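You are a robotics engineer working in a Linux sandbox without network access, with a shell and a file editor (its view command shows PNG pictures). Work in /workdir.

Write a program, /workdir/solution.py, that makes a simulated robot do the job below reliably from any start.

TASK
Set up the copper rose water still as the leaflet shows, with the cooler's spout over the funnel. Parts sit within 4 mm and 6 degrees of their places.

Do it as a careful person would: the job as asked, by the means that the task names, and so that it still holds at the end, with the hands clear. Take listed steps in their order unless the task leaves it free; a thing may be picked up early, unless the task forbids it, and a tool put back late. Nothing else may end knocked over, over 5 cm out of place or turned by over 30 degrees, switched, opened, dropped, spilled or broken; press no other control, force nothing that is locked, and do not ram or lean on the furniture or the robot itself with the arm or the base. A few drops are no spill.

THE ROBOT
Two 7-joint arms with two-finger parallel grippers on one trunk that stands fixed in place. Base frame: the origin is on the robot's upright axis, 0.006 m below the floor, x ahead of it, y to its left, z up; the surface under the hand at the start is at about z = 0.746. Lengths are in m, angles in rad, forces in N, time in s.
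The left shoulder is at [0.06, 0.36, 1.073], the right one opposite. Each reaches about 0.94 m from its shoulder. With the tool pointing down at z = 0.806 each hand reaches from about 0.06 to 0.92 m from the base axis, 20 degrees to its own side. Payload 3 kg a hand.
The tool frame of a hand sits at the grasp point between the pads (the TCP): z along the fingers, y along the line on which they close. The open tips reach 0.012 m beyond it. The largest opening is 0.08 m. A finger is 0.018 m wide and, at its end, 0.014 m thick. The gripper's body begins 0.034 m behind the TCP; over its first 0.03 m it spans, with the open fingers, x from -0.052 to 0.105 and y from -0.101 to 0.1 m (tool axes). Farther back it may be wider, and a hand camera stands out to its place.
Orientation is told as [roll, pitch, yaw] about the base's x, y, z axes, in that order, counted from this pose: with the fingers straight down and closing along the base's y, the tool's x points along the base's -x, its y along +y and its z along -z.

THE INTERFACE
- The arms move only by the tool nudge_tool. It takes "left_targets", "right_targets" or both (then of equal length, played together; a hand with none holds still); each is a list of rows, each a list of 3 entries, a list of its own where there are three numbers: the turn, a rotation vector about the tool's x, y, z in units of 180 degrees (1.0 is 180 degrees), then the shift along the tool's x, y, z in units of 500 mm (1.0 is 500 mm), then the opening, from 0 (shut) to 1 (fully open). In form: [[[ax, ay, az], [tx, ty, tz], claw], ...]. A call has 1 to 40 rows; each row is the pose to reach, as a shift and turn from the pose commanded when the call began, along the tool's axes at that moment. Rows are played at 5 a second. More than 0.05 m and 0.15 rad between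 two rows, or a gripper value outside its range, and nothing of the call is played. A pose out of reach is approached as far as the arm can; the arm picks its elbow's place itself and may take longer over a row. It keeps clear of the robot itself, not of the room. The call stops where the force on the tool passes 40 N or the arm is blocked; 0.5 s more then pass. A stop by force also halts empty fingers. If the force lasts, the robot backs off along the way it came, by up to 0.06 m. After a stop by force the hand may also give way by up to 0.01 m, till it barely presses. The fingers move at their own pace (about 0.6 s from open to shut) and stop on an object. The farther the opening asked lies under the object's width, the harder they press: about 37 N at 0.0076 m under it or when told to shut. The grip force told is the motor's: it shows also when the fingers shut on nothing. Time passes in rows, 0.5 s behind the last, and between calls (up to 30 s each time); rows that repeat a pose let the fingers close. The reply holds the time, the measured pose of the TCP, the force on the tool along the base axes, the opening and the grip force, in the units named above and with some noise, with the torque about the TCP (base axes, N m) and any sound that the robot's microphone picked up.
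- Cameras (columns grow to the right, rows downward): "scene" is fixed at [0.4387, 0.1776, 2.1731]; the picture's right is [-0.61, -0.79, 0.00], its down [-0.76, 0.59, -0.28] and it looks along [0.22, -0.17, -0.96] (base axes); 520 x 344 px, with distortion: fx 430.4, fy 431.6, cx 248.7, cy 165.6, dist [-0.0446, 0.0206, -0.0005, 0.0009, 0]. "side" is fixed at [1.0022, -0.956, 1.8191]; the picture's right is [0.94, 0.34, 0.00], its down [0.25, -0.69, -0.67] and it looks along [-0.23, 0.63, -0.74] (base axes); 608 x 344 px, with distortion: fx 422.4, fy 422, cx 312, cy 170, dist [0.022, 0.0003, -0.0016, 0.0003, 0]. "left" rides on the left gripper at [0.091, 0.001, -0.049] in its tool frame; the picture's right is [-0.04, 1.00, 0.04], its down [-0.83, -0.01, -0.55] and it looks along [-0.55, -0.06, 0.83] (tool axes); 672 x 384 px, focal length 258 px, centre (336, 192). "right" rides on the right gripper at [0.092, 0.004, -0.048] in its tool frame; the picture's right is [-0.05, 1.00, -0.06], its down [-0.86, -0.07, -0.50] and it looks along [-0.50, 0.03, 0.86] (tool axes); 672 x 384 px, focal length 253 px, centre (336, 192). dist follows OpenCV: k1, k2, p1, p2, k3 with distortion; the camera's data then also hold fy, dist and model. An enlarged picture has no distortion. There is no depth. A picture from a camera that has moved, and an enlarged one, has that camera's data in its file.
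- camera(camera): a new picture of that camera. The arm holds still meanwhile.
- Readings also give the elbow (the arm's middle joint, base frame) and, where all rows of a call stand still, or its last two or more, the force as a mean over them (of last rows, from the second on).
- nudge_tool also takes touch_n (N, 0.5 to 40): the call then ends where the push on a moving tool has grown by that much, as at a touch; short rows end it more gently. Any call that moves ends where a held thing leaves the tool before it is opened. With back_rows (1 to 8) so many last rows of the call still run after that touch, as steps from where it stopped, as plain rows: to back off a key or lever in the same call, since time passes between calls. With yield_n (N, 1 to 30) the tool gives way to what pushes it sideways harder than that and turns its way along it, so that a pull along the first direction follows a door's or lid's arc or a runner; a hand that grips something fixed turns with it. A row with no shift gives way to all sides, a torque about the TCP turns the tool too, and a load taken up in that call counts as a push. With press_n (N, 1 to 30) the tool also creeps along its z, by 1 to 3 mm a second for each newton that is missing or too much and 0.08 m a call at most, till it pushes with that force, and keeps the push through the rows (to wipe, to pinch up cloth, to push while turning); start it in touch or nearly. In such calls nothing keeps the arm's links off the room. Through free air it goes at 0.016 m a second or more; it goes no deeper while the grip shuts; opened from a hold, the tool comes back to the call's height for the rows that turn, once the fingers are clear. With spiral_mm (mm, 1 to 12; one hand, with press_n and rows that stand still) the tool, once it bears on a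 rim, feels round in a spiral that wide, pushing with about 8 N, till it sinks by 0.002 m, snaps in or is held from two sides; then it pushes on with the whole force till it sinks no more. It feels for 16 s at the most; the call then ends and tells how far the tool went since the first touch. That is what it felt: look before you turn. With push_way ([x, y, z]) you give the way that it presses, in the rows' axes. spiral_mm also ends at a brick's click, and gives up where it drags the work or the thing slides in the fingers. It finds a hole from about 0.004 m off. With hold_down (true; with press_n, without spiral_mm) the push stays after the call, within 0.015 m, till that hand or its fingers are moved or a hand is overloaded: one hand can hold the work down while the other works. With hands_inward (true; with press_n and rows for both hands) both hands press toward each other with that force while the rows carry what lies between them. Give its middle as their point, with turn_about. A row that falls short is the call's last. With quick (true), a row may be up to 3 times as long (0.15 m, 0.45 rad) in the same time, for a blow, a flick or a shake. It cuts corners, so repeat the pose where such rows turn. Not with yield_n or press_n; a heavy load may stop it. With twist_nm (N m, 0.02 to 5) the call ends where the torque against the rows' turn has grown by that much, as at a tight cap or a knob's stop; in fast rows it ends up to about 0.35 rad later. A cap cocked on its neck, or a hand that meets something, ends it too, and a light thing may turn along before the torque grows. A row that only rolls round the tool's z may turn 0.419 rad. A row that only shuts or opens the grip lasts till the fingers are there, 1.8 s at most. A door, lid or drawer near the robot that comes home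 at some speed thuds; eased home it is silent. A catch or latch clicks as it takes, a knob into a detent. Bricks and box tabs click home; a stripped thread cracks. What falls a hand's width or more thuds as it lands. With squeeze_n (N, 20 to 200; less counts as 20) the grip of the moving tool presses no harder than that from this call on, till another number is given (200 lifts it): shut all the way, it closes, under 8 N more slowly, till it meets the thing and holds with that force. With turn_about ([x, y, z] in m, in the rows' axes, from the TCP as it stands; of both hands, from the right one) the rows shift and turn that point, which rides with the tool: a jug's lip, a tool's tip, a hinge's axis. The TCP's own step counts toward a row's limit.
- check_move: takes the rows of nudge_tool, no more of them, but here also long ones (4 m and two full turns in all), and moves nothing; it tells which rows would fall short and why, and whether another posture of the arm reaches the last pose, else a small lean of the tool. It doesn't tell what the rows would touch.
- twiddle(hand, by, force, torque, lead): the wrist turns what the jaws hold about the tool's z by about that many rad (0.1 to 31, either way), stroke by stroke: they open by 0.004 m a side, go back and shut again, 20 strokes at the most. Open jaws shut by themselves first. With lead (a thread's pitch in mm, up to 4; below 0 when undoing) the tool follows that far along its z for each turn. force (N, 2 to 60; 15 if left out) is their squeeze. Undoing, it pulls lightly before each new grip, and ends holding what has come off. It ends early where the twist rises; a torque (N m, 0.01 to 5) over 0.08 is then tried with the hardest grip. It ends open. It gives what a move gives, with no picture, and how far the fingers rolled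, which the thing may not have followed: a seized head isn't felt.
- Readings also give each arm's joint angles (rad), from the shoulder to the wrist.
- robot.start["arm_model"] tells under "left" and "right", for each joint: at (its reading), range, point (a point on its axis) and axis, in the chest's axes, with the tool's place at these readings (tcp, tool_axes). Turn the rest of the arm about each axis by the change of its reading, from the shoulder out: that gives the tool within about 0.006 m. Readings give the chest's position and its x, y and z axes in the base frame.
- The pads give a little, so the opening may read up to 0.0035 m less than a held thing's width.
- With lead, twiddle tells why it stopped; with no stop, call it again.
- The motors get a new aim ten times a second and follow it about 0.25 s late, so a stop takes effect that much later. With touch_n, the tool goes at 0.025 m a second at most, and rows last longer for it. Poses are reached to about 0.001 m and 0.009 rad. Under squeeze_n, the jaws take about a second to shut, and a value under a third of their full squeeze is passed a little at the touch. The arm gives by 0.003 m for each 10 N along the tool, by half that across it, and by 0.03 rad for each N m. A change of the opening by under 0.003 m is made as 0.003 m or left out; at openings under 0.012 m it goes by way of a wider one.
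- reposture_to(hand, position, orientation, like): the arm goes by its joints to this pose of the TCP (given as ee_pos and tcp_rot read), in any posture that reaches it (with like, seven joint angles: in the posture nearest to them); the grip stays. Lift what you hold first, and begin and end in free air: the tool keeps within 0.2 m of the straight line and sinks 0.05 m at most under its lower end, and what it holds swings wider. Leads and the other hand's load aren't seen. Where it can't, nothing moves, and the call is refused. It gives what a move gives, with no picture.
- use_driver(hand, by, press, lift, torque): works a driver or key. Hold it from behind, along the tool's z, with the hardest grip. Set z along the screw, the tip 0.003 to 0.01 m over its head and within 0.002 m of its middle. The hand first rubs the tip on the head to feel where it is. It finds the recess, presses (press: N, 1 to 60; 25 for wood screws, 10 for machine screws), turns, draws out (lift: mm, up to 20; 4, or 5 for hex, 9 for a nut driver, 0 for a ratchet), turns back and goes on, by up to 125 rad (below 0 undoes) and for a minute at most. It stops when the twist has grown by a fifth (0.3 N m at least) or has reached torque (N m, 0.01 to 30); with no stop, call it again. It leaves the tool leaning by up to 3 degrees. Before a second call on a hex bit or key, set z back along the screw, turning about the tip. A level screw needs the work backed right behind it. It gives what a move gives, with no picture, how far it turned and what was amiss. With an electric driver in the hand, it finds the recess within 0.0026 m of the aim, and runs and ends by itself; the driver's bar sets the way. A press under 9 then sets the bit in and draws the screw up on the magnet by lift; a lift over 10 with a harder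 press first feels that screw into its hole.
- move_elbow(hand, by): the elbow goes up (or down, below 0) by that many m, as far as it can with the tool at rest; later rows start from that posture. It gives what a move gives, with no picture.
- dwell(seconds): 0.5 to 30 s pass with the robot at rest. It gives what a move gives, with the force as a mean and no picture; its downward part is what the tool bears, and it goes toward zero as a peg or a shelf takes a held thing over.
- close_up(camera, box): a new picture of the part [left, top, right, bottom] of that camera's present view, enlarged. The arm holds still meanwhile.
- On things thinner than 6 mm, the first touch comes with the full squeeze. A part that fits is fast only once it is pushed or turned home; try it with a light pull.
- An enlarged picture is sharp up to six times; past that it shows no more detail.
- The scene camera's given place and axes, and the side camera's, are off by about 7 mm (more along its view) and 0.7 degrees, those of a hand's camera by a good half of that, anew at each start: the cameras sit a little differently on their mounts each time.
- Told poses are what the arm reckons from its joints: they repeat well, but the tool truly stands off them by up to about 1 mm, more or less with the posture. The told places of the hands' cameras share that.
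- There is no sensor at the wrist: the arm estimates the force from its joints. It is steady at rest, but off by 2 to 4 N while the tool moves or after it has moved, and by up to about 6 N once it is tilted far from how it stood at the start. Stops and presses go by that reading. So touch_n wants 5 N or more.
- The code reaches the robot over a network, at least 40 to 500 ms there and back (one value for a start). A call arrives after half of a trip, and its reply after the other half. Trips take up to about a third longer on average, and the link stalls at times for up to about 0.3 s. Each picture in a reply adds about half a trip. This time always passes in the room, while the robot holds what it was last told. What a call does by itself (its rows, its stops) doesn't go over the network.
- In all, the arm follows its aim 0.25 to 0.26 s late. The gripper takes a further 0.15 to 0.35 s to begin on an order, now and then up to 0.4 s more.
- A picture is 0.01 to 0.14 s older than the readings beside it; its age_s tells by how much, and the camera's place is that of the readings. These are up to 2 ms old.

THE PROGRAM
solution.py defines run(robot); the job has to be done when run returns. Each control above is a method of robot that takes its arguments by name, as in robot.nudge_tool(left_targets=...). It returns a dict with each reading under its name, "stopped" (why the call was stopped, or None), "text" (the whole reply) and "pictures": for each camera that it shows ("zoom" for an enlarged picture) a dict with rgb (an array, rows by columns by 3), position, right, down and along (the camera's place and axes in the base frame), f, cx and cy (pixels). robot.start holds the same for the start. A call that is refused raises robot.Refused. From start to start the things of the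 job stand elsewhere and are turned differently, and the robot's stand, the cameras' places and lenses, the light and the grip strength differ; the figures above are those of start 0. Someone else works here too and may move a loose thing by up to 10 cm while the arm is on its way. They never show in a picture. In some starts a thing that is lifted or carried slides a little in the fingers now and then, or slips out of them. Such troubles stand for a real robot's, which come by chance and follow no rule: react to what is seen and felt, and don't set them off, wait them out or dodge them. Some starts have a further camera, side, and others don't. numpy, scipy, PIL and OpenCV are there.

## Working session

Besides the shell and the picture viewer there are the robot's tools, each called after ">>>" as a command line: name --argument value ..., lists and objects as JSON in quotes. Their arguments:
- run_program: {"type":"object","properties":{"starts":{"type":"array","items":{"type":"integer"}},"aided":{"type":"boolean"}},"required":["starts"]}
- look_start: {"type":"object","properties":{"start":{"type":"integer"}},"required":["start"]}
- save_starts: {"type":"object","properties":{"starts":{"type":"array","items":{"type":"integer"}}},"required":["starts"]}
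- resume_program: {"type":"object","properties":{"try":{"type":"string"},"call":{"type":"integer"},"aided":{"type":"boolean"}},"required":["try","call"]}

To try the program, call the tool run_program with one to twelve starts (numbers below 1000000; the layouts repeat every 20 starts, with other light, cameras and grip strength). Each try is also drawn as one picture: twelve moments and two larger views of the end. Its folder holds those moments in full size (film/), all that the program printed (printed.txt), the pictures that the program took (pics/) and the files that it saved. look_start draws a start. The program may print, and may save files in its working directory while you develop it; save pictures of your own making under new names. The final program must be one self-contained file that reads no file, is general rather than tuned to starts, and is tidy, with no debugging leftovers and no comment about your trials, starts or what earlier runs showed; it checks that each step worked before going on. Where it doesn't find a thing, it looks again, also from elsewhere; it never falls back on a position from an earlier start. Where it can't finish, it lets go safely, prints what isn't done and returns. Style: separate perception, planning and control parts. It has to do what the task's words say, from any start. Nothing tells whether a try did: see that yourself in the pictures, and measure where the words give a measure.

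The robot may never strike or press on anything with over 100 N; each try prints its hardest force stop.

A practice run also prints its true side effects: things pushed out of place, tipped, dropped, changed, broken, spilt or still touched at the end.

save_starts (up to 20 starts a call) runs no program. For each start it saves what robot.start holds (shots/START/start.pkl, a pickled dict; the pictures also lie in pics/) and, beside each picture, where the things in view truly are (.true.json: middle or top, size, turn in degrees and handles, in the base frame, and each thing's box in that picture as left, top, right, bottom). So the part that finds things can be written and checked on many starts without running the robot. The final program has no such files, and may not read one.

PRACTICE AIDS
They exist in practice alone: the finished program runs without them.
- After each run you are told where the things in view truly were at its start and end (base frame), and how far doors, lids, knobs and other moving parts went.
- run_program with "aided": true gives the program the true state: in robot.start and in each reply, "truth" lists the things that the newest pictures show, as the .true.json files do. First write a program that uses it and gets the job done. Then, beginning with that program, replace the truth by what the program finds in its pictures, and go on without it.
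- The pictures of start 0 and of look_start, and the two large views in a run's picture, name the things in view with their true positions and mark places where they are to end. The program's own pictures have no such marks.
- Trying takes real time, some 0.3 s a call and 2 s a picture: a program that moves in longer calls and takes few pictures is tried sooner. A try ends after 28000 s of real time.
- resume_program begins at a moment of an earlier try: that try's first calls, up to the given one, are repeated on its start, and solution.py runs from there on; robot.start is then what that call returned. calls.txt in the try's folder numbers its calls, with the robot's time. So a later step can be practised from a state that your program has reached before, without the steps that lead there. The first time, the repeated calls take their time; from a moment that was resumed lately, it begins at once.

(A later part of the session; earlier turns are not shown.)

```bash
cd /workdir && cat src/20_kit.py src/25_robot.py
```

```text
# ======================================================================================
# Models: the kit. All of it shares one scale, which is measured on the board.
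# ======================================================================================

LEG_PLACES = [(52 * np.cos(a * DEG), 52 * np.sin(a * DEG)) for a in (90, 210, 330)]
PILLAR_X, PHIAL_X, SOCKET_X = 125, 188, 42

BOARD = Shape(
    Block((-75, -70, -22), (220, 70, 0), [(*p, 6) for p in LEG_PLACES] + [(PILLAR_X, 0, 10.1)]),
    Lathe([(24.8, 0), (28.7, 0), (28.7, 7), (26.2, 7), (24.8, 5.6)]),
    Lathe([(17.8, 0), (21.7, 0), (21.7, 7), (19.2, 7), (17.8, 5.6)], (PHIAL_X, 0)), period=360)
BURNER = Shape(Lathe([(0, 0), (22, 0), (24, 2), (24, 20), (20, 24), (8, 24), (8, 32), (7, 33),
                      (3, 33), (3, 39.5), (0, 39.5)]), colour="brass")
LEG = Shape(Lathe([(0, 0), (4.7, 0), (5.9, 1.2), (5.9, 82), (4, 82), (4, 90), (2, 94), (0, 94)]),
            colour="dark")
RING = Shape(Lathe([(35.7, 0), (45.5, 0), (45.5, 9.8), (36.8, 9.8), (35.7, 8.7)]),
             *(Lathe([(4.7, 0), (10, 0), (10, 9.8), (5.9, 9.8), (4.7, 8.6)], place)
               for place in LEG_PLACES), colour="dark", period=120, lies=())
BOILER = Shape(Lathe([(0, 0), (31, 0), (35, 4), (35, 12), (42, 12), (44.7, 17.3), (44.7, 40),
                      (29.2, 59), (29.2, 71.8), (27, 71.8), (25.5, 70.3), (25.5, 59), (40, 40),
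                      (40, 14), (31, 14), (31, 4), (0, 4)]), lies=(90, 116, 180))
PLATE = Shape(Lathe([(0, 0), (21.8, 0), (23.8, 2), (23.8, 10), (2.9, 10), (2.9, 56), (6.4, 56),
                     (6.4, 70), (4.4, 72), (0, 72)]), colour="brass", lies=(106,))
COLUMN = Shape(Lathe([(20.9, 0), (23.3, 0), (24.8, 1.5), (24.8, 12), (29.3, 12), (29.3, 50.5),
                      (30, 52.5), (30, 55.5), (29.3, 57.5), (29.3, 62), (26.5, 62), (25.3, 60.8),
                      (25.3, 22), (18.8, 22), (18.8, 12), (20.9, 12)]), lies=(90, 180))
PETALS = Shape(Lathe([(0, 0), (22.2, 0), (24.2, 2), (24.2, 25), (22.7, 25), (22.7, 21.4),
                      (3, 21.4), (3, 38), (6.5, 38), (6.5, 52), (4.5, 54), (0, 54)]),
               colour="red", lies=(90, 123))
DOME = Shape(Lathe([(20.7, 0), (23.3, 0), (24.8, 1.5), (24.8, 12), (28.8, 12), (32.4, 25),
                    (30.2, 31.7), (10, 50), (10, 64), (7.4, 64), (5.4, 62), (5.4, 50), (0, 50),
                    (0, 42), (20.7, 31)]), lies=(72, 122))
PILLAR = Shape(Lathe([(0, 0), (8, 0), (10, 2), (10, 16), (19.9, 16), (19.9, 111), (18.9, 112),
                      (5, 112), (5, 120.5), (3.5, 122), (0, 122)]))
PHIAL = Shape(Lathe([(0, 0), (14.8, 0), (16.8, 2), (16.8, 43), (10, 52.5), (10, 62), (6.1, 62),
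                     (6.1, 42), (0, 42)]), colour="blue")
FUNNEL = Shape(Lathe([(0, 0), (3.5, 0), (5, 1.5), (5, 13), (9, 13), (9, 16), (18.8, 28),
                      (18.8, 36), (15.7, 36), (5.4, 17), (0, 17)]), colour="other", lies=(62.5, 180))
COOLER = Shape(Lathe([(0, 0), (29.7, 0), (30.7, 1), (30.7, 75), (28, 75), (26.7, 73.7), (26.7, 16),
                      (0, 16)]),
               Tube([(29, 20.5), (59.5, 17.1), (62.6, 13.6), (62.6, 5)], 2.9),
               period=360, lies=(90, -90, 180))
COIL = Shape(Lathe([(0, 0), (24.2, 0), (25.4, 3), (25.4, 47), (22.8, 49.1), (20.2, 47), (20.2, 2),
                    (7, 2), (7, 71), (10, 71), (10, 85), (7.4, 85), (5.4, 83), (5.4, 71), (0, 71)]),
             lies=(90, 112))
COIL_STEM = Shape(Lathe([(0, 52), (7, 52), (7, 71), (10, 71), (10, 85), (7.4, 85), (5.4, 83),
                         (5.4, 71), (0, 71)]))
THERMOMETER = Shape(Lathe([(0, 0), (1.4, 0), (2.4, 1), (2.4, 19), (13.8, 19), (14.7, 19.9),
                           (14.7, 29.2), (13.8, 30.1), (0, 30.1)]), colour="other", lies=(57, 90, 180))
PIPE = Shape(Lathe([(0, 76), (6.9, 76), (6.9, 100.2), (4.4, 100.2), (2.9, 98.7), (2.9, 81), (0, 81)],
                   (SOCKET_X, 0)),
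             *(Lathe([(0, z), (3.2, z), (4.7, z + 1.5), (4.7, z + 20.5), (0, z + 20.5)], (x, 0))
               for x, z in ((0, 40.3), (PILLAR_X, 0))),
             Tube([(0, 61), (0, 75.5), (3.3, 81.2), (11.1, 83), (116.3, 52.6), (122.5, 47.2),
                   (PILLAR_X, 40.4), (PILLAR_X, 20.5)], 4.75), period=360, lies=(88, -88))

LEG_RACK = Shape(Block((-65, -25, 0), (65, 25, 25)), period=180)
SMALL_PARTS_RACK = Shape(Block((-100, -30, 0), (100, 30, 23.5)), period=180)
PIPE_RACK = Shape(Block((-22.5, -30, -4), (147.5, 30, 14)), Block((-17, -17, 14), (17, 17, 54)),
                  period=360)
RACKED_PIPE = Shape(*PIPE.solids, *PIPE_RACK.solids, period=360)
LEAFLET = Shape(Block((4, -193, -4), (288, 193, 0)), Block((12, -186, -1), (93, 186, 0)),
                Block((173, -186, -1), (254, 186, 0)))
LEAFLET_LEAN = 61 * DEG
TABLE = Shape(Block((0, -600, -30), (700, 600, 0)))
WALLS = Shape(Block((-130, 670, 0), (800, 900, 1000)), Block((700, -900, 0), (900, 900, 1000)))


@dataclass(frozen=True)
class Joint:
    """A point of a part that belongs on a point of its host."""
    host: str
    on_host: tuple
    on_part: tuple = (0, 0, 0)


def all_round(x=0):
    return tuple((x, 0, yaw) for yaw in range(0, 360, 10))


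def round_ring(radius, angles, yaws):
    return tuple((radius * np.cos(angle * DEG), radius * np.sin(angle * DEG), angle + yaw)
                 for angle in angles for yaw in yaws)


@dataclass(frozen=True)
class Hold:
    """A way to grip a part, with the jaws closing level."""
    width: float
    lowest: float                # how far down the part the fingertips may come
    places: tuple = all_round()  # x and y on the part, and the tool's yaw in degrees
    gape: float = 18             # by how much the jaws part from it to come to it
    play: float = 10             # and to let it go
    from_inside: bool = False
    cost: float = 0


@dataclass(frozen=True)
class Step:
    """A part and how it is put in place."""
    name: str
    shape: Shape
    joints: list
    depth: float              # how far it goes into or over its hosts
    holds: list
    standing_cost: float = 3  # how unwelcome it is to stand it on the table for a new grip
    fall: float = 0           # how far over its seat it is let go, where the fingers can't follow
    showing: Shape = None     # what shows of it in its seat, where that is little


LEGS = ("first leg", "second leg", "third leg")
STEPS = (
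    Step("burner", BURNER, [Joint("board", (0, 0, 0))], 7, [Hold(48, 8.5), Hold(16, 25, cost=2)]),
    *(Step(name, LEG, [Joint("board", (*place, -18))], 18, [Hold(11.8, 57), Hold(11.8, 66, cost=1)],
           standing_cost=9) for name, place in zip(LEGS, LEG_PLACES)),
    Step("ring", RING, [Joint(name, (0, 0, 82), (*place, 0)) for name, place in zip(LEGS, LEG_PLACES)],
         12, [Hold(71.4, 2, gape=16, from_inside=True),
              Hold(9.8, 2, round_ring(40.6, range(0, 360, 15), (-90, 90)), cost=1.5),
              Hold(20, 2, round_ring(56, (90, 210, 330), (-10, 0, 10, 170, 180, 190)), cost=3)]),
    Step("boiler", BOILER, [Joint("ring", (0, 0, -2.2))], 12, [Hold(58.4, 60)]),
    Step("sieve plate", PLATE, [Joint("boiler", (0, 0, 4))], 68, [Hold(12.8, 61, play=4)], fall=5),
    Step("column", COLUMN, [Joint("boiler", (0, 0, 59.8))], 12, [Hold(58.6, 34), Hold(58.6, 44, cost=1)]),
    Step("petal sieve", PETALS, [Joint("column", (0, 0, 22))], 40,
         [Hold(13, 42.5, play=5), Hold(48.4, 6, cost=12)]),
    Step("dome", DOME, [Joint("column", (0, 0, 50))], 12, [Hold(20, 51), Hold(64.8, 15, cost=12)]),
    Step("phial", PHIAL, [Joint("board", (PHIAL_X, 0, 0))], 7, [Hold(33.6, 29), Hold(20, 53, cost=2)]),
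    Step("pillar", PILLAR, [Joint("board", (PILLAR_X, 0, -16))], 16, [Hold(39.8, 92)],
         standing_cost=9),
    Step("funnel", FUNNEL, [Joint("phial", (0, 0, 49))], 13, [Hold(37.6, 23)], standing_cost=12),
    Step("cooler", COOLER, [Joint("pillar", (0, 0, 112))], 10, [Hold(61.4, 46), Hold(61.4, 55, cost=1)]),
    Step("coil", COIL, [Joint("cooler", (0, 0, 16))], 59, [Hold(20, 69), Hold(50.8, 24, cost=12)],
         showing=COIL_STEM),
    Step("pipe", PIPE, [Joint("dome", (0, 0, 50), (0, 0, 40)),
                        Joint("coil", (0, 0, 71), (PILLAR_X, 0, 0))],
         14, [Hold(13.8, 87, all_round(SOCKET_X)), Hold(9.4, 51, ((85, 0, 0), (85, 0, 180)), cost=3)],
         standing_cost=np.inf),
    Step("thermometer", THERMOMETER, [Joint("pipe", (SOCKET_X, 0, 81))], 19, [Hold(29.4, 21)],
         standing_cost=np.inf),
)
BOARD_STEP = Step("board", BOARD, [], 0, [Hold(57.4, 1.5), Hold(43.4, 1.5, all_round(PHIAL_X))])
RACKS = {"pipe rack": PIPE_RACK, "small parts rack": SMALL_PARTS_RACK, "leg rack": LEG_RACK}
RACK_SLOTS = {"pillar": (-65, 0, 7), "funnel": (5, 0, 11), "thermometer": (70, 0, 5)}
LEG_SLOTS = ((-45, 0, 4), (0, 0, 4), (45, 0, 4))
RACKED = (*LEGS, *RACK_SLOTS, "pipe")
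# ======================================================================================
# Models: the robot
# ======================================================================================

SIDES = {"left": 1, "right": -1}
FULL_OPENING = 0.08
FINGERTIP_THICKNESS = 0.014
PAD_MIDDLE = 0.003
CAMERA = np.array([0.091, 0.0, -0.049])
POINTING_DOWN = np.diag([-1.0, 1.0, -1.0])
FINGER = Shape(Block((-9.3, 0, -5), (9.3, 14, 11)), Block((-10, 5, -22), (10, 21, -5)),
               Block((-10.5, 10, -38), (10.5, 27, -22)))
OPEN_FINGERTIPS = Shape(*(Block((-9.3, min(ys), -4.7), (9.3, max(ys), 9.7))
                          for ys in ((40.4, 49), (49, 54), (-40.4, -49), (-49, -54))))
PARKED_ARM = Shape(Block((-350, -110, -20), (70, 110, 400)))


def tool_poses(values):
    """Tool poses from rows of x, y, z, roll, pitch and yaw."""
    values = np.atleast_2d(values)
    poses = np.tile(np.eye(4), (len(values), 1, 1))
    poses[:, :3, :3] = Rotation.from_euler("xyz", values[:, 3:]).as_matrix() @ POINTING_DOWN
    poses[:, :3, 3] = values[:, :3]
    return poses


def parking(side):
    """Where a hand waits, out of the other one's way."""
    return np.array([0.42, 0.33 * SIDES[side], 1.08])


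def fingers(tool, width):
    return [Body(FINGER, tool @ frame(yaw=yaw) @ frame((0, width / 2, 0))) for yaw in (0, np.pi)]


def hand_balls(width):
    """Balls (x, y, z, radius) that cover the hand; all but the fingertips have a margin."""
    finger = np.vstack([grid([-7.3, 0, 7.3], [2, 12], [10, -2], [2]),
                        [[0, 7, 4, 7], [0, 13, -15, 11], [0, 18, -29, 13]]])
    finger[:, 1] += width / 2 / MM
    body = [grid([-11, 11], np.linspace(-92, 92, 11), [-48], [15]),
            grid([0], np.linspace(-72, 72, 5), [-82], [38]), grid([-41], [-8, 8], [-62, -80], [17]),
            [[91, 0, -49, 25], [70, 0, -65, 12], [50, 0, -75, 12]],
            grid([0], [0], [-130, -170, -210, -250], [56])]
    return np.vstack([finger, finger * [1, -1, 1, 1], *body]) * MM


class Linkage:
    """Where an arm's links stand for given tool poses, with the elbow kept up."""
    UPPER_ARM, FOREARM, WRIST_OFFSET, HAND = 0.3266, 0.3928, 0.088, 0.207
    LONGEST = 0.714
    ROLL_MIDDLE, ROLL_RANGE = -0.785, 2.65

    def __init__(self, side, start):
        self.sign = SIDES[side]
        self.shoulder = np.add(start["chest position"], start["arm_model"][side]["point"][0])

    def joints(self, poses):
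        """The elbow, the wrist, and the direction from the wrist to the tool's axis."""
        axis = poses[:, :3, 2]
        flange, elbow = poses[:, :3, 3] - self.HAND * axis, self.shoulder
        for _ in range(3):
            offset = unit(np.cross(np.cross(axis, flange - elbow), axis))
            wrist = flange - self.WRIST_OFFSET * offset
            span, way = norm(wrist - self.shoulder)[:, None], unit(wrist - self.shoulder)
            out = np.minimum((span ** 2 + self.UPPER_ARM ** 2 - self.FOREARM ** 2) / (2 * span),
                             self.UPPER_ARM)
            rise = np.sqrt(self.UPPER_ARM ** 2 - out ** 2)
            elbow = self.shoulder + out * way + rise * unit(UP - way * way[:, 2:])
        return elbow, wrist, offset

    def spare_reach(self, poses):
        return self.LONGEST - norm(self.joints(poses)[1] - self.shoulder)

    def spare_turn(self, poses):
        """How far the wrist's joints are from their stops and from lining up."""
        elbow, wrist, offset = self.joints(poses)
        along_x, along_y, _ = np.einsum("ni,nij->jn", offset, poses[:, :3, :3])
        roll = self.sign * np.arctan2(-along_y, -along_x)
        forearm, axis = wrist - elbow, poses[:, :3, 2]
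        twist = angle_between(np.cross(UP, forearm), np.cross(forearm, axis))
        return np.min([self.ROLL_RANGE - abs(wrap(roll - self.ROLL_MIDDLE)),
                       angle_between(forearm, axis) - 0.5, 2 - twist], 0)

    def within_reach(self, poses):
        """The poses, drawn in toward the shoulder as far as need be."""
        poses = poses.copy()
        for _ in range(4):
            inward = unit((self.shoulder - poses[:, :3, 3]) * (1 - UP))
            poses[:, :3, 3] += inward * np.maximum(-self.spare_reach(poses), 0)[:, None]
        return poses

    def forearm_balls(self, poses):
        elbow, wrist, _ = self.joints(poses)
        shares = np.linspace(0, 0.75, 6)[:, None]
        return wrist[:, None] + shares * (elbow - wrist)[:, None], np.full(6, 0.085)

    def values(self, pose):
        """A pose as x, y, z, roll, pitch and the yaw that lies within the wrist's range."""
        angles = Rotation.from_matrix(pose[:3, :3] @ POINTING_DOWN).as_euler("xyz")
        way = pose[:3, 3] - self.shoulder
        middle = np.arctan2(way[1], way[0]) + self.sign * self.ROLL_MIDDLE
        return np.array([*pose[:3, 3], *angles[:2], middle + wrap(angles[2] - middle)])

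    def line(self, *poses, step):
        """Tool poses in short steps from the first pose through the others."""
        corners = [self.values(pose) for pose in poses]
        values = []
        for start, end in zip(corners, corners[1:]):
            count = int(max(norm((end - start)[:3]) / step, norm((end - start)[3:]) / 0.12)) + 1
            values.extend(np.linspace(start, end, count + 1)[1:])
        return tool_poses(values)
```

```bash
cd /workdir && cat src/30_fit.py src/40_search.py src/45_calib.py
```

```text
# ======================================================================================
# Perception: pictures, and fitting models to their edges
# ======================================================================================

SEEN = 0.45  # the share of a body's outline that must be found to trust its fit


class View:
    """A picture with its camera's pose (x right, y down, z ahead)."""
    DIRECTIONS = 12
    BLACK = 40
    TONES = np.array([[1 / 3, 1.5, 0.5], [1 / 3, -1.5, 0.5], [1 / 3, 0, -1]], np.float32)

    def __init__(self, picture, mount=np.eye(4), screens=()):
        axes = np.stack([picture["right"], picture["down"], picture["along"]], 1)
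        self.told = frame(picture["position"])
        self.told[:3, :3] = Rotation.from_matrix(axes).as_matrix()
        self.pose = self.told @ mount
        self.rgb = np.ascontiguousarray(picture["rgb"], np.uint8)
        self.size = np.array(self.rgb.shape[1::-1])
        self.focal = picture["f"]
        self.centre = np.array([picture["cx"], picture["cy"]]) - 0.5
        self.screens = tuple(screens)
        self._responses = {}

    @property
    def eye(self):
        return self.pose[:3, 3]

    def project(self, points, pose=None):
        pose = self.pose if pose is None else pose
        local = (points - pose[:3, 3]) @ pose[:3, :3]
        return self.centre + self.focal * local[..., :2] / np.maximum(local[..., 2:], 1e-3)

    def shows(self, pixels, margin=2):
        return np.all((pixels >= margin) & (pixels <= self.size - 1 - margin), -1)

    def pixel_size(self, point):
        """How long a pixel is at the point's depth."""
        return max((point - self.eye) @ self.pose[:3, 2], 0.03) / self.focal

    @cached_property
    def smooth(self):
        return cv2.GaussianBlur(self.rgb.astype(np.float32), (0, 0), 0.7) + self.BLACK

    @cached_property
    def unscreened(self):
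        """1 where the picture shows the room, 0 where the hand or its load may hide it."""
        mask = np.zeros(self.rgb.shape[:2], np.uint8)
        for body in self.screens:
            for solid in body.shape.solids:
                corners = self.project(body.outer(grid(*zip(solid.low, solid.high))))
                cv2.fillConvexPoly(mask, cv2.convexHull(corners.astype(np.int32)), 1)
        return np.pad(1 - cv2.dilate(mask, np.ones((21, 21)))[1:-1, 1:-1], 1)

    def lookup(self, points):
        """The row and column at which each point shows, held within the picture."""
        pixels = np.clip(self.project(points) + 0.5, 0, self.size - 1).astype(int)
        return pixels[..., 1], pixels[..., 0]

    def response(self, slack):
        """For each direction, how clearly an edge passes within slack pixels (0 to 255)."""
        if slack not in self._responses:
            tones = cv2.GaussianBlur(np.log(self.smooth) @ self.TONES, (0, 0), 0.3 + 0.3 * slack)
            dx, dy = (cv2.Sobel(tones, -1, *order, scale=1 / 8) for order in ((1, 0), (0, 1)))
            cos, sin = (dx * dx - dy * dy).sum(2), (2 * dx * dy).sum(2)
            power = np.hypot(cos, sin) + 1e-12
            clarity = power / (power + (0.04 / (1 + 0.25 * slack)) ** 2)
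            spread = cv2.getStructuringElement(cv2.MORPH_ELLIPSE, (2 * slack + 1,) * 2)
            maps = []
            for angle in np.arange(self.DIRECTIONS, dtype=np.float32) * 2 * np.pi / self.DIRECTIONS:
                agree = np.maximum(cos * np.cos(angle) + sin * np.sin(angle), 0) / power
                maps.append(cv2.GaussianBlur(cv2.dilate(clarity * agree ** 4, spread),
                                             (0, 0), 0.3 + 0.5 * slack))
            self._responses[slack] = np.uint8(255 * np.array(maps))
        return self._responses[slack]

    def trace(self, body, step, others=()):
        """A body's visible edges: points of its shape, pixels, normals and outline flags."""
        points, along, outline = body.visible_edges(self.eye, step, (*self.screens, *others))
        pixels = self.project(body.outer(points))
        run = self.project(body.outer(points + 0.1 * MM * along)) - pixels
        return points, pixels, unit(run[:, ::-1] * [1, -1]), outline


class EdgeMatch:
    """A body's edge points in one view, each with the picture's edges that pass near it."""

    def __init__(self, view, body, reach, others=()):
        self.view, self.pixel = view, view.pixel_size(body.middle)
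        span = int(reach / self.pixel) + 4
        traced = view.trace(body, np.clip(5 * self.pixel, MM, 4 * MM), others)
        keep = view.shows(traced[1], 4)
        self.points, self.pixels, self.normals, self.outline = (c[keep] for c in traced)
        self.offsets = self.strengths = np.zeros((0, 1))
        if keep.any():
            self._find_edges(span)

    def _find_edges(self, span):
        steps = np.arange(-span - 2, span + 3)
        across = self.pixels[:, None] + steps[:, None] * self.normals[:, None]
        beside = self.normals[:, None, ::-1] * [1, -1]
        profile = np.mean([cv2.remap(self.view.smooth, (across + k * beside).astype(np.float32),
                                     None, cv2.INTER_LINEAR, borderMode=cv2.BORDER_REPLICATE)
                           for k in (-2, -1, 0, 1, 2)], 0)
        rise, level = (profile[:, 2:] - profile[:, :-2]) / 2, profile[:, 2:-2]
        before, here, after = (norm(slope / level @ View.TONES)
                               for slope in (rise[:, :-2], rise[:, 1:-1], rise[:, 2:]))
        peaks = np.where((here > before) & (here >= after) & (here > 0.010), here, 0)
        place = steps[2:-2] + 0.5 * (before - after) / np.minimum(before - 2 * here + after, -1e-9)
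        best = np.argsort(-peaks, 1)[:, :6]
        peaks = np.take_along_axis(peaks, best, 1)
        self.strengths = peaks ** 2 / (peaks ** 2 + 0.022 ** 2)
        self.offsets = np.where(peaks > 0, np.take_along_axis(place, best, 1), 1e3)

    def shift(self, body, camera=None):
        """How far each point has moved along its normal, in pixels."""
        moved = self.view.project(body.outer(self.points), camera) - self.pixels
        return np.sum(moved * self.normals, 1)

    def nearest(self, shift, tolerance):
        """For each point, the way to its likeliest edge in pixels, and the trust in it."""
        gaps = self.offsets - shift[:, None]
        trust = self.strengths * np.exp(-0.5 * (gaps / max(tolerance / self.pixel, 0.9)) ** 2)
        rows, best = np.arange(len(gaps)), trust.argmax(1)
        return gaps[rows, best], trust[rows, best]


def fit_edges(views, model, spread, reach, others=()):
    """Finds the parameters with which a model's edges lie on those of the pictures.

    model(parameters, view) gives a body and the camera's pose; spread tells how far each
    parameter may be from zero. Returns the parameters, their standard errors, and the
    share of the outline that was found.
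    """
    spread = np.asarray(spread, float)
    free = np.diag(spread)[spread > 0]
    values, normal, found = np.zeros(len(free)), np.eye(len(free)), []
    for tolerance in np.geomspace(max(reach / 2, 0.4 * MM), 0.25 * MM, 4):
        matches = [EdgeMatch(view, _as_seen(view, *model(values @ free, view)), 3 * tolerance,
                             others) for view in views]
        for _ in range(6):
            normal, pull, found = np.eye(len(free)), -values, []
            for match in matches:
                shifts = [match.shift(*model((values + nudge) @ free, match.view))
                          for nudge in (0, *0.01 * np.eye(len(free)))]
                slopes = (np.array(shifts[1:]) - shifts[0]) / 0.01
                gaps, trust = match.nearest(shifts[0], tolerance)
                weight = trust * np.where(match.outline, 1, 0.4)
                weight /= max(tolerance / match.pixel, 1.0) ** 2 * 4
                normal += (slopes * weight) @ slopes.T
                pull = pull + slopes @ (weight * gaps)
                found.append(match.nearest(shifts[0], 0.5 * MM)[1][match.outline])
            values = values + np.linalg.solve(normal, pull)
    found = np.concatenate(found)
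    errors = np.sqrt(np.diag(np.linalg.inv(normal))) @ free
    return values @ free, errors, found.sum() / max(len(found), 50)


def _as_seen(view, body, camera):
    """The body that looks in the view as the given one would look from the given camera."""
    return body.at(view.pose @ inverse(camera) @ body.pose)


def fit_body(views, body, shift, turn, reach=2 * MM, others=(), pivot=None):
    """Refines a body's pose; shift and turn tell how far off it may be along a pivot's axes.

    Returns the body and the share of its outline that was found.
    """
    pivot = frame(body.origin) if pivot is None else pivot
    local = inverse(pivot) @ body.pose

    def model(values, view):
        return body.at(pivot @ displaced(np.eye(4), values[:3], values[3:]) @ local), view.pose

    values, _, quality = fit_edges(views, model, [*shift, *turn], reach, others)
    return model(values, views[0])[0], quality
# ======================================================================================
# Perception: searching for things
# ======================================================================================


def count_edges(views, body, shifts, slack, others=()):
    """For each shift of the body, how many of its edge points show nearby, and how many should."""
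    found, total = np.zeros(len(shifts)), np.zeros(len(shifts))
    step = norm(body.shape.high - body.shape.low) / 20
    for view in views:
        pixel = view.pixel_size(body.middle)
        if not view.shows(view.project(body.middle), -10 * step / pixel):
            continue
        points, _, normals, outline = view.trace(body, step, others)
        way = np.round(np.arctan2(normals[:, 1], normals[:, 0]) / np.pi * View.DIRECTIONS)
        rows, columns = view.lookup(shifts[:, None] + body.outer(points))
        response = view.response(int(2 ** np.clip(np.round(np.log2(slack / pixel)), 0, 3)))
        weight = view.unscreened[rows, columns] * np.where(outline, 1, 0.4)
        found += np.sum(weight * response[way.astype(int) % View.DIRECTIONS, rows, columns], 1)
        total += weight.sum(1)
    return found / 255, total


def edge_scores(views, body, shifts, slack, others=()):
    found, total = count_edges(views, body, shifts, slack, others)
    return found / (total + 10)


def ranked(views, bodies, shifts, slack, others=()):
    """Each body at its best shift, with its score, the best first."""
    results = []
    for body in bodies:
        scores = edge_scores(views, body, shifts, slack, others)
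        results.append((body.shifted(shifts[scores.argmax()]), scores.max()))
    return sorted(results, key=lambda result: -result[1])


def clarity_of(views, body, others=()):
    """The share of the body's edges that the pictures show just where it is."""
    return edge_scores(views, body, np.zeros((1, 3)), MM, others)[0]


def shows_turn(body):
    """Whether the body looks different when it is turned about the upright."""
    return bool(body.shape.period) or abs(body.pose[2, 2]) < 0.99


def turned_copies(body, step=10 * DEG):
    """The body in every turn about the upright through its middle that looks different."""
    period = body.shape.period if abs(body.pose[2, 2]) > 0.99 else 2 * np.pi
    return [body.turned(yaw * UP) for yaw in np.arange(0, max(period, step) - 1e-6, step)]


def fallen_copies(body):
    """A standing body in every way that it may come to rest."""
    return [copy for tilt in (0, *body.shape.lies) for copy in turned_copies(body.tipped(tilt))]


def levelled(body):
    """A round body, spun about its axis till its x axis is level; any other as it is."""
    spin = 0 if body.shape.period else np.arctan2(-body.pose[2, 0], body.pose[2, 1])
    return body.at(body.pose @ frame(yaw=spin))


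def fit_freely(views, body, others):
    """Fits a body that may be well off in place and lean; also gives the share of it found."""
    for angle, slack in ((12 * DEG, 4 * MM), (6 * DEG, 2 * MM), (3 * DEG, MM)):
        shifts, best = grid(*[np.arange(-2, 3) * slack] * 3), 0
        turns = angle * np.vstack([np.zeros(3), np.eye(3), -np.eye(3)])
        for _ in range(4):
            body, score = ranked(views, map(body.turned, turns), shifts, slack, others)[0]
            if score < best + 0.005:
                break
            best = score
    if body.shape.period:
        spins = [body.at(body.pose @ frame(yaw=yaw)) for yaw in np.arange(0, body.shape.period, 4 * DEG)]
        body = ranked(views, spins, np.zeros((1, 3)), MM, others)[0][0]
    return fit_body(views, body, [2 * MM] * 3, [0.03] * 3, 3 * MM, others, frame(body.middle))


def find_fallen(views, body, place, others):
    """A body that stands, lies or leans near the place, and the share of it found."""
    copies = [copy.shifted(place - copy.middle) for copy in fallen_copies(body)]
    guesses = []
    for guess, _ in ranked(views, copies, grid(*[np.arange(-5, 6) * 4 * MM] * 3), 4 * MM, others):
        if all(angle_between(guess.pose[:3, 2], other.pose[:3, 2]) > 25 * DEG for other in guesses):
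            guesses.append(guess)
    fits = [fit_freely(views, guess, others) for guess in guesses[:4]]
    best = levelled(max(fits, key=lambda fit: fit[1])[0])
    fits.append(fit_freely(views, best.turned(np.pi * best.pose[:3, 0]), others))
    best, quality = max((fit for fit in fits if len(body.shape.lies) or fit[0].pose[2, 2] > 0),
                        key=lambda fit: fit[1])
    return levelled(best), quality


def find_in_hand(view, body, tool):
    """A held body that may have slid or swung between the pads, and the share of it found."""
    pivot = tool @ frame(PAD_MIDDLE * UP)
    pivot = frame(pivot[:3, 3], np.arctan2(-tool[0, 1], tool[1, 1]))
    swings = [body.at(pivot @ displaced(np.eye(4), 0, (0, angle * DEG, 0)) @ inverse(pivot) @ body.pose)
              for angle in (0, -3, 3, -6, 6, -10, 10, -15, 15)]
    slides = grid(np.arange(-4, 5), [0], np.arange(-32, 6)) * MM @ pivot[:3, :3].T
    guesses = [guess for guess, _ in ranked([view], swings, slides, MM)[:2]]
    turn = (0.006, 0.02, 0.02 if shows_turn(body) else 0)
    fits = [fit_body([view], guess, (MM, MM, MM), turn, 2 * MM, pivot=pivot) for guess in (body, *guesses)]
    return max(fits, key=lambda fit: fit[1] + 0.02 * (fit is fits[0]))


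def find_table(views, height):
    guesses = [Body(TABLE, frame((0.52, -0.05, height), yaw * DEG)) for yaw in range(-16, 17, 2)]
    table = ranked(views, guesses, spread_over(0.18, 0.012), 10 * MM)[0][0]
    return fit_body(views, table, (0.01, 0.01, 0.005), (0, 0, 0.03), 20 * MM)


def find_leaflet(views, table):
    lean = displaced(np.eye(4), 0, (0, -LEAFLET_LEAN, 0))
    guesses = [Body(LEAFLET, table.pose @ frame((0.45, 0, 0), yaw * DEG) @ lean, 1.1)
               for yaw in range(-21, 22, 3)]
    places = grid(np.arange(-0.13, 0.13, 0.006), np.arange(-0.3, 0.3, 0.04), [0])
    pose = ranked(views, guesses, places, 5 * MM)[0][0].pose
    guesses = [Body(LEAFLET, pose, scale) for scale in np.arange(0.95, 1.35, 0.03)]
    places = grid(np.arange(-0.012, 0.013, 0.004), np.arange(-0.08, 0.08, 0.004), [0])
    return ranked(views, guesses, places, 3 * MM)[0][0]


class Survey:
    """What wide views from several sides tell about the things on the table."""
    CELL, LAYER = 4 * MM, 8 * MM
    XS, YS = np.arange(0.38, 1.2, CELL), np.arange(-0.82, 0.76, CELL)
    COLOURS = ("warm", "brass", "blue", "dark", "red", "other")

    def __init__(self, views, table):
        self.views, self.table = views, table
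        self.maps = [self._colour_map(view) for view in views]
        self._layers = {}

    def _colour_map(self, view):
        """How well each pixel fits each colour, taking the table's as neutral."""
        tones = np.log(view.smooth - 25) @ View.TONES
        samples = view.lookup(self.table.outer(spread_over(1, 0.02) * [0.2, 0.58, 0] + [0.22, 0, 0]))
        tones -= np.median(tones[samples][view.unscreened[samples] > 0], 0)
        light, vivid = tones[..., 0], np.hypot(tones[..., 1], tones[..., 2])
        hue = np.arctan2(tones[..., 2], tones[..., 1]) / DEG
        warm = ramp(vivid, 0.15, 0.3) * ramp(abs(hue - 55), 55, 40)
        brass = warm * ramp(hue, 45, 58)
        blue = ramp(vivid, 0.2, 0.4) * ramp(abs(hue + 122), 45, 30)
        dark = ramp(light, -0.3, -0.55) * ramp(vivid, 0.5, 0.35)
        busy = ramp(view.response(4).max(0) / 255, 0.3, 0.7)
        other = busy * (1 - 0.5 * np.maximum(warm, blue))
        red = cv2.dilate(ramp(vivid, 0.4, 0.7) * ramp(abs(hue), 38, 28), np.ones((9, 9)))
        red = np.maximum(red, 0.7 * other)
        return np.dstack([warm, brass, blue, dark, red, other]).astype(np.float16)

    def layer(self, colour, height):
        """Over the table at one height: the share of the views that see the colour there."""
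        level = int(max(height - self.table.origin[2], 0) / self.LAYER)
        if level not in self._layers:
            points = grid(self.XS, self.YS, [self.table.origin[2] + (level + 0.5) * self.LAYER])
            votes, count = np.zeros((len(points), len(self.COLOURS)), np.float32), 0.3
            for view, colours in zip(self.views, self.maps):
                pixels = view.lookup(points)
                seen = view.unscreened[pixels][:, None]
                votes, count = votes + colours[pixels] * seen, count + seen
            self._layers[level] = np.float16(votes / count).T.reshape(-1, len(self.XS), len(self.YS))
        return self._layers[level][self.COLOURS.index(colour)].astype(np.float32)

    def _relief(self, others):
        """Over each cell, how high the others stand; beyond the table there is no room at all."""
        relief = np.full((len(self.XS), len(self.YS)), np.inf)
        for body in (self.table, *others):
            cells = (body.filling[:, 1::-1] - [self.YS[0], self.XS[0]]) / self.CELL
            cv2.fillConvexPoly(relief, cv2.convexHull(np.int32(cells + 0.5)),
                               np.percentile(body.filling[:, 2], 85))
        return relief

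    def _likely_places(self, bodies, others, count):
        """Copies of the bodies where their colour is and the others are not."""
        relief, places = self._relief(others), []
        for body in bodies:
            points = body.filling[:60] - body.middle * (1 - UP)
            share = np.mean([np.roll(self.layer(body.shape.colour, point[2]) * (relief < point[2]),
                                     -np.round(0.9 * point[:2] / self.CELL).astype(int), (0, 1))
                             for point in points], 0)
            for i, j in np.argwhere((share == cv2.dilate(share, np.ones((9, 9)))) & (share > 0.3)):
                places.append((share[i, j], body, np.array([self.XS[i], self.YS[j], 0])))
        chosen, taken = [], np.zeros((0, 3))
        for share, body, place in sorted(places, key=lambda place: -place[0]):
            if len(chosen) < count and np.sum(norm(taken - place) < 0.03) < min(count // 3, 25):
                chosen.append((body.shifted(place - body.middle * (1 - UP)), share))
                taken = np.vstack([taken, place])
        return chosen

    def leads(self, bodies, others, count, slack=3 * MM):
        """Copies of the bodies where colour and edges fit, with the colour's share; the best first."""
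        results = []
        for guess, share in self._likely_places(bodies, others, count):
            (guess, score), = ranked(self.views, [guess], spread_over(15 * MM, slack), slack)
            results.append((guess, share, score * share))
        return [result[:2] for result in sorted(results, key=lambda result: -result[2])]

    def find(self, body, others=(), slack=3 * MM):
        """The body at the place and turn on the table that fit it best, and its score."""
        copies, fits = turned_copies(body), []
        for guess, share in self.leads(copies, others, 12 + len(copies), slack)[:3]:
            turn = (0, 0, 0.1 * (len(copies) > 1))
            guess, _ = fit_body(self.views, guess, (0.005, 0.005, 0), turn, 2 * slack, others,
                                frame(guess.middle))
            fits.append((guess, share * clarity_of(self.views, guess, others)))
        return max(fits, key=lambda fit: fit[1], default=(body, 0.0))
# ======================================================================================
# Perception: how a hand's camera truly sits
# ======================================================================================


def fingertip_view(pictures):
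    """A blend of pictures from one hand, in which only its own fingers stay sharp."""
    return View({**pictures[0], "rgb": np.median([picture["rgb"] for picture in pictures], 0)})


def rough_mount(view, fingertips):
    """The shift of the camera that puts the fingertips where the picture shows them."""
    across = np.arange(-10, 11) * MM
    shifts = grid(across, across, 2.4 * across) @ view.pose[:3, :3].T
    (seen, _), = ranked([view], [fingertips], shifts, MM)
    return frame((fingertips.origin - seen.origin) @ view.pose[:3, :3])


def fit_mount(board_views, board, finger_view, fingertips, rough):
    """The correction to the told camera pose, the board, and the share of edges found."""
    def fit(start):
        def unpack(values):
            pose = displaced(start.pose, values[:3], values[3] * UP)
            return displaced(rough, values[5:8], values[8:]), Body(BOARD, pose, start.scale + values[4])

        def model(values, view):
            mount, body = unpack(values)
            return fingertips if view is finger_view else body, view.told @ mount

        spread = [0.01, 0.01, 0.01, 0.05, 0.03] + [0.001] * 3 + [0.007] * 3
        values, _, quality = fit_edges([*board_views, finger_view], model, spread, 10 * MM)
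        return *unpack(values), quality

    return max((fit(Body(BOARD, displaced(board.pose, rise * UP), board.scale * growth))
                for rise in (-8 * MM, 0, 8 * MM) for growth in (0.98, 1.02)),
               key=lambda result: result[2])
```

```bash
cd /workdir && cat src/50_scene.py src/70_arm.py
```

```text
# ======================================================================================
# Perception: where everything is
# ======================================================================================


@dataclass
class Scene:
    """The bodies on the table by name, and which of the parts are in place."""
    bodies: dict = field(default_factory=dict)
    installed: list = field(default_factory=list)
    doubted: set = field(default_factory=set)
    scale: float = 1.0
    level: float = 0.0

    FOUND = 0.33
    FIXTURES = ("table", "walls", "leaflet")

    def furnish(self, views, table, board):
        self.scale, self.level = board.scale, board.outer(BOARD.low)[2]
        table = table.at(displaced(table.pose, (self.level - table.origin[2]) * UP))
        self.bodies = {"table": table, "walls": Body(WALLS, table.pose), "board": board,
                       "leaflet": find_leaflet(views, table)}

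    @property
    def undone(self):
        return [step for step in STEPS if step.name not in self.installed]

    def without(self, *names):
        return [body for name, body in self.bodies.items() if name not in names]

    def near(self, point, *but):
        """The things that stand near enough to hide some of what is at the point."""
        return [body for body in self.without(*but, *self.FIXTURES) if body.distance(point) < 0.16]

    def around(self, name):
        return self.near(self.bodies[name].middle, name)

    def has_room_for(self, body):
        """Whether the body could be where it is, without being in another one."""
        overlap = np.min([other.distance(body.filling) for other in self.without()], 0) < -0.5 * MM
        return overlap.mean() < 0.2

    def standing(self, shape):
        return Body(shape, frame((0, 0, self.level - shape.low[2] * self.scale)), self.scale)

    def gone(self, views, share):
        """The things of which the views show less than that share of what they should."""
        names = []
        for name, body in self.bodies.items():
            if name not in self.FIXTURES:
                found, total = count_edges(views, body, spread_over(2 * MM, 2 * MM), 1.3 * MM,
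                                           self.without(name, "table", "walls"))
                if total.min() > 20 + 5 * len(views) and found.max() < share * total.min():
                    names.append(name)
        return names

    def forget(self, name):
        self.bodies.pop(name, None)
        self.installed = [other for other in self.installed if other != name]

    def take_stock(self, survey):
        """Finds the racks and the parts, standing as they are laid out."""
        wanted = {step.name: step.shape for step in STEPS if step.name not in RACKED}
        wanted.update({**RACKS, "pipe rack": RACKED_PIPE})
        for name in sorted(wanted, key=lambda name: -np.prod(wanted[name].high - wanted[name].low)):
            self._find(survey, name, wanted[name])
        self._look_in_racks(survey.views)

    def update(self, survey):
        """Follows the board and the racks, and forgets the parts that are not where they were."""
        if "board" in self.gone(survey.views, 0.55):
            board = self.bodies["board"]
            turns = [board.turned(yaw * DEG * UP) for yaw in range(-30, 31, 2)]
            found = ranked(survey.views, turns, spread_over(0.1, 5 * MM), 5 * MM)[0][0]
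            found, _ = fit_body(survey.views, found, (0.005, 0.005, 0), (0, 0, 0.03), 8 * MM)
            self.bodies.update(self.moved(["board", *self.installed], found.pose @ inverse(board.pose)))
        shifted = set(self.gone(survey.views, 0.5)) - {"board", *self.installed}
        for name in (shifted | self.doubted | set(self.gone(survey.views, 0.25))) - {"board"}:
            self.forget(name)
        self.doubted.clear()
        for name in RACKS.keys() - self.bodies.keys():
            self._find(survey, name, RACKS[name])
        self._look_in_racks(survey.views)

    def leads(self, step, survey):
        """The places where a lost part may have come to rest, the likeliest first."""
        copies = [copy.shifted(rise * UP) for copy in fallen_copies(self.standing(step.shape))
                  for rise in (0, -BOARD.low[2] * self.scale)]
        places = []
        for guess, _ in survey.leads(copies, self.without("table", "walls"), 300):
            if all(norm(guess.middle - place) > 0.04 for place in places):
                places.append(guess.middle)
        return places[:4]

    def _find(self, survey, name, shape):
        body, score = survey.find(self.standing(shape), self.without("table", "walls"))
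        if score > self.FOUND:
            self.bodies[name] = body

    def _look_in_racks(self, views):
        if "pipe rack" in self.bodies:
            self.bodies["pipe rack"] = replace(self.bodies["pipe rack"], shape=PIPE_RACK)
        self._look_in_slots(views, "pipe rack", ["pipe"], PIPE, [(0, 0, 0)])
        self._look_in_slots(views, "leg rack", LEGS, LEG, LEG_SLOTS)
        for step in STEPS:
            if step.name in RACK_SLOTS:
                slots = np.array([(1, 1, 1), (-1, 1, 1)]) * RACK_SLOTS[step.name]
                self._look_in_slots(views, "small parts rack", [step.name], step.shape, slots)

    def _look_in_slots(self, views, rack_name, names, shape, slots):
        if rack_name not in self.bodies:
            return
        rack = self.bodies[rack_name]
        guesses = [replace(rack, shape=shape, pose=rack.pose @ frame(np.array(slot) * MM * rack.scale))
                   for slot in slots]
        scored = ranked(views, guesses, spread_over(6 * MM, MM), MM, self.near(rack.middle))
        found = [body for body, score in scored if score > self.FOUND
                 and all(norm(other.origin - body.origin) > 0.02 for other in self.without(rack_name))]
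        self.bodies.update(zip([name for name in names if name not in self.bodies], found))

    def refine(self, name, views, pivot=None, tilt=0.01):
        """Measures a thing anew in close views; tells whether it was seen."""
        body, others = self.bodies[name], self.around(name)
        pivot = frame(body.middle if pivot is None else pivot)
        (guess, _), = ranked(views, [body], spread_over(8 * MM, MM), MM, others)
        spread = (2 * MM, 2 * MM, 1.5 * MM), (tilt, tilt, 0.03 if shows_turn(body) else 0)
        starts = [guess] if norm(guess.origin - body.origin) < 2.5 * MM else [body, guess]
        body, quality = max((fit_body(views, start, *spread, 3 * MM, others, pivot) for start in starts),
                            key=lambda fit: fit[1])
        if quality > SEEN:
            self.bodies[name] = body
        return quality > SEEN

    def hosts_ready(self, step):
        return all(joint.host in ("board", *self.installed) for joint in step.joints)

    def mouths(self, step):
        """Where the step's part first meets each of its hosts."""
        return [self.bodies[joint.host].outer((joint.on_host + step.depth * UP) * MM)
                for joint in step.joints]

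    def goal(self, step):
        """The pose in which the step's part belongs, going by where its hosts are."""
        on_hosts = np.array([self.bodies[joint.host].outer(np.array(joint.on_host) * MM)
                             for joint in step.joints])
        on_part = np.array([joint.on_part for joint in step.joints]) * MM * self.scale
        yaw = yaw_of(self.bodies["board"].pose)
        if len(step.joints) > 1:
            there, here = ((points - points.mean(0)) @ [1, 1j, 0] for points in (on_hosts, on_part))
            yaw = np.angle(there @ here.conj())
        return frame(on_hosts.mean(0), yaw) @ frame(-on_part.mean(0))

    def seated(self, step):
        """Whether the step's part is where it belongs."""
        part = self.bodies[step.name]
        turn = yaw_of(part.pose) - yaw_of(self.goal(step))
        twist = wrap(turn, step.shape.period) if step.shape.period else 0
        ideal = part.at(self.goal(step) @ frame(yaw=turn - twist))
        return norm(part.middle - ideal.middle) < 3 * MM and max(tilt_of(part.pose), abs(twist)) < 4 * DEG

    def finished(self):
        """The scene as it will be with every part in its place."""
        scene = replace(self, bodies=dict(self.bodies))
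        for step in STEPS:
            scene.bodies[step.name] = Body(step.shape, scene.goal(step), self.scale)
        return scene

    def moved(self, names, motion):
        """The named bodies after a common motion."""
        return {name: self.bodies[name].at(motion @ self.bodies[name].pose) for name in names}
# ======================================================================================
# Control: one arm
# ======================================================================================


class Arm:
    """Moves one hand and takes pictures with its camera."""
    ROWS_PER_CALL = 24
    SETTLING_ROWS = 3

    def __init__(self, robot, side):
        self.robot, self.side = robot, side
        self.linkage = Linkage(side, robot.start)
        self.mount = np.eye(4)
        self.load = None  # the held body, in the tool's frame
        self._read(robot.start)
        self.aim, self.opening = self.pose, FULL_OPENING
        self._first_view = View(robot.start["pictures"][side])
        self._camera = inverse(self.pose) @ self._first_view.told

    def _read(self, reply):
        self.pose = tool_poses([*reply[f"{self.side}_ee_pos"], *reply[f"{self.side}_tcp_rot"]])[0]
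        self.width = reply[f"{self.side}_width"]
        self.force = np.array(reply[f"{self.side}_force"])
        self.elbow = np.array(reply[f"{self.side}_elbow"])

    def _command(self, control, **arguments):
        """Runs a control that moves the arm; tells whether it ran to its end."""
        try:
            reply = control(**arguments)
        except self.robot.Refused as refusal:
            raise Setback(f"a move of the {self.side} arm was refused") from refusal
        self._read(reply)
        return not reply["stopped"]

    @property
    def held(self):
        """The held body, in the base frame."""
        return self.load.at(self.pose @ self.load.pose)

    @property
    def empty(self):
        """Whether the jaws have come to the opening asked, with nothing in their way."""
        return abs(self.width - self.opening) < 1.2 * MM

    def _play(self, poses, **options):
        """Plays the tool poses in one call; tells whether the hand came to the last one."""
        rows = [[(Rotation.from_matrix(change[:3, :3]).as_rotvec() / np.pi).tolist(),
                 (change[:3, 3] / 0.5).tolist(), float(self.opening / FULL_OPENING)]
                for change in inverse(self.aim) @ poses]
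        ended = self._command(self.robot.nudge_tool, **{f"{self.side}_targets": rows}, **options)
        self.aim = poses[-1] if ended else self.pose
        return ended and self._near_aim(5 * MM)

    def _near_aim(self, tolerance):
        miss, twist = difference(self.aim, self.pose)
        return max(miss, 0.12 * twist) < tolerance

    def follow(self, poses, **guards):
        """Goes through the tool poses; tells whether it came to the last one unhindered."""
        poses = np.concatenate([poses, [poses[-1]] * self.SETTLING_ROWS])
        parts = np.array_split(poses, np.ceil(len(poses) / self.ROWS_PER_CALL))
        if all(self._play(part, **guards) for part in parts):
            return True
        if norm(self.force) > 5 and not self._near_aim(MM):
            self._play(self.linkage.line(self.aim, self.pose, step=0.02))
        self.aim = self.pose
        return False

    def fly(self, poses):
        """Goes through tool poses in free air, and makes good what the hand ends off by."""
        if not self.follow(poses):
            raise Setback(f"the {self.side} hand was stopped on its way")
        if not self._near_aim(1.2 * MM):
            self.aim = self.pose
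            self.follow(poses[-1:])

    def move(self, pose, step=0.02, **guards):
        """Goes straight to a tool pose; tells whether it came there unhindered."""
        return self.follow(self.linkage.line(self.aim, pose, step=step), **guards)

    def rise(self, height):
        top = self.linkage.within_reach(raised(self.aim[None], height))[0]
        self.fly(self.linkage.line(self.aim, top, step=6 * MM))

    def keep_elbow_up(self):
        """Raises the elbow if it has sagged to one side."""
        if norm(self.elbow - self.linkage.joints(self.pose[None])[0][0]) > 0.06:
            self._command(self.robot.move_elbow, hand=self.side, by=0.15)
            self.aim = self.pose

    def set_opening(self, opening):
        self.opening = opening
        self.follow([self.aim] * 2)

    def _view(self, picture):
        screens = fingers(self.pose, self.width) + ([self.held] if self.load else [])
        return View(picture, self.mount, screens)

    def picture(self):
        return self.robot.camera(camera=self.side)["pictures"][self.side]

    def look(self):
        return self._view(self.picture())

    def look_at(self, points, margin=8 * MM):
        """An enlarged view of the points."""
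        lens = self._first_view
        points = np.reshape(points, (-1, 1, 3)) + margin * np.vstack([np.eye(3), -np.eye(3)])
        pixels = lens.project(points.reshape(-1, 3), self.pose @ self._camera @ self.mount)
        low, high = np.clip([pixels.min(0), pixels.max(0)], 0, lens.size)
        half = lens.size / 2 * max(*(high - low) / lens.size, 1 / 6)
        middle = np.clip((low + high) / 2, half, lens.size - half)
        box = np.round([*middle - half, *middle + half]).astype(int).tolist()
        return self._view(self.robot.close_up(camera=self.side, box=box)["pictures"]["zoom"])
```

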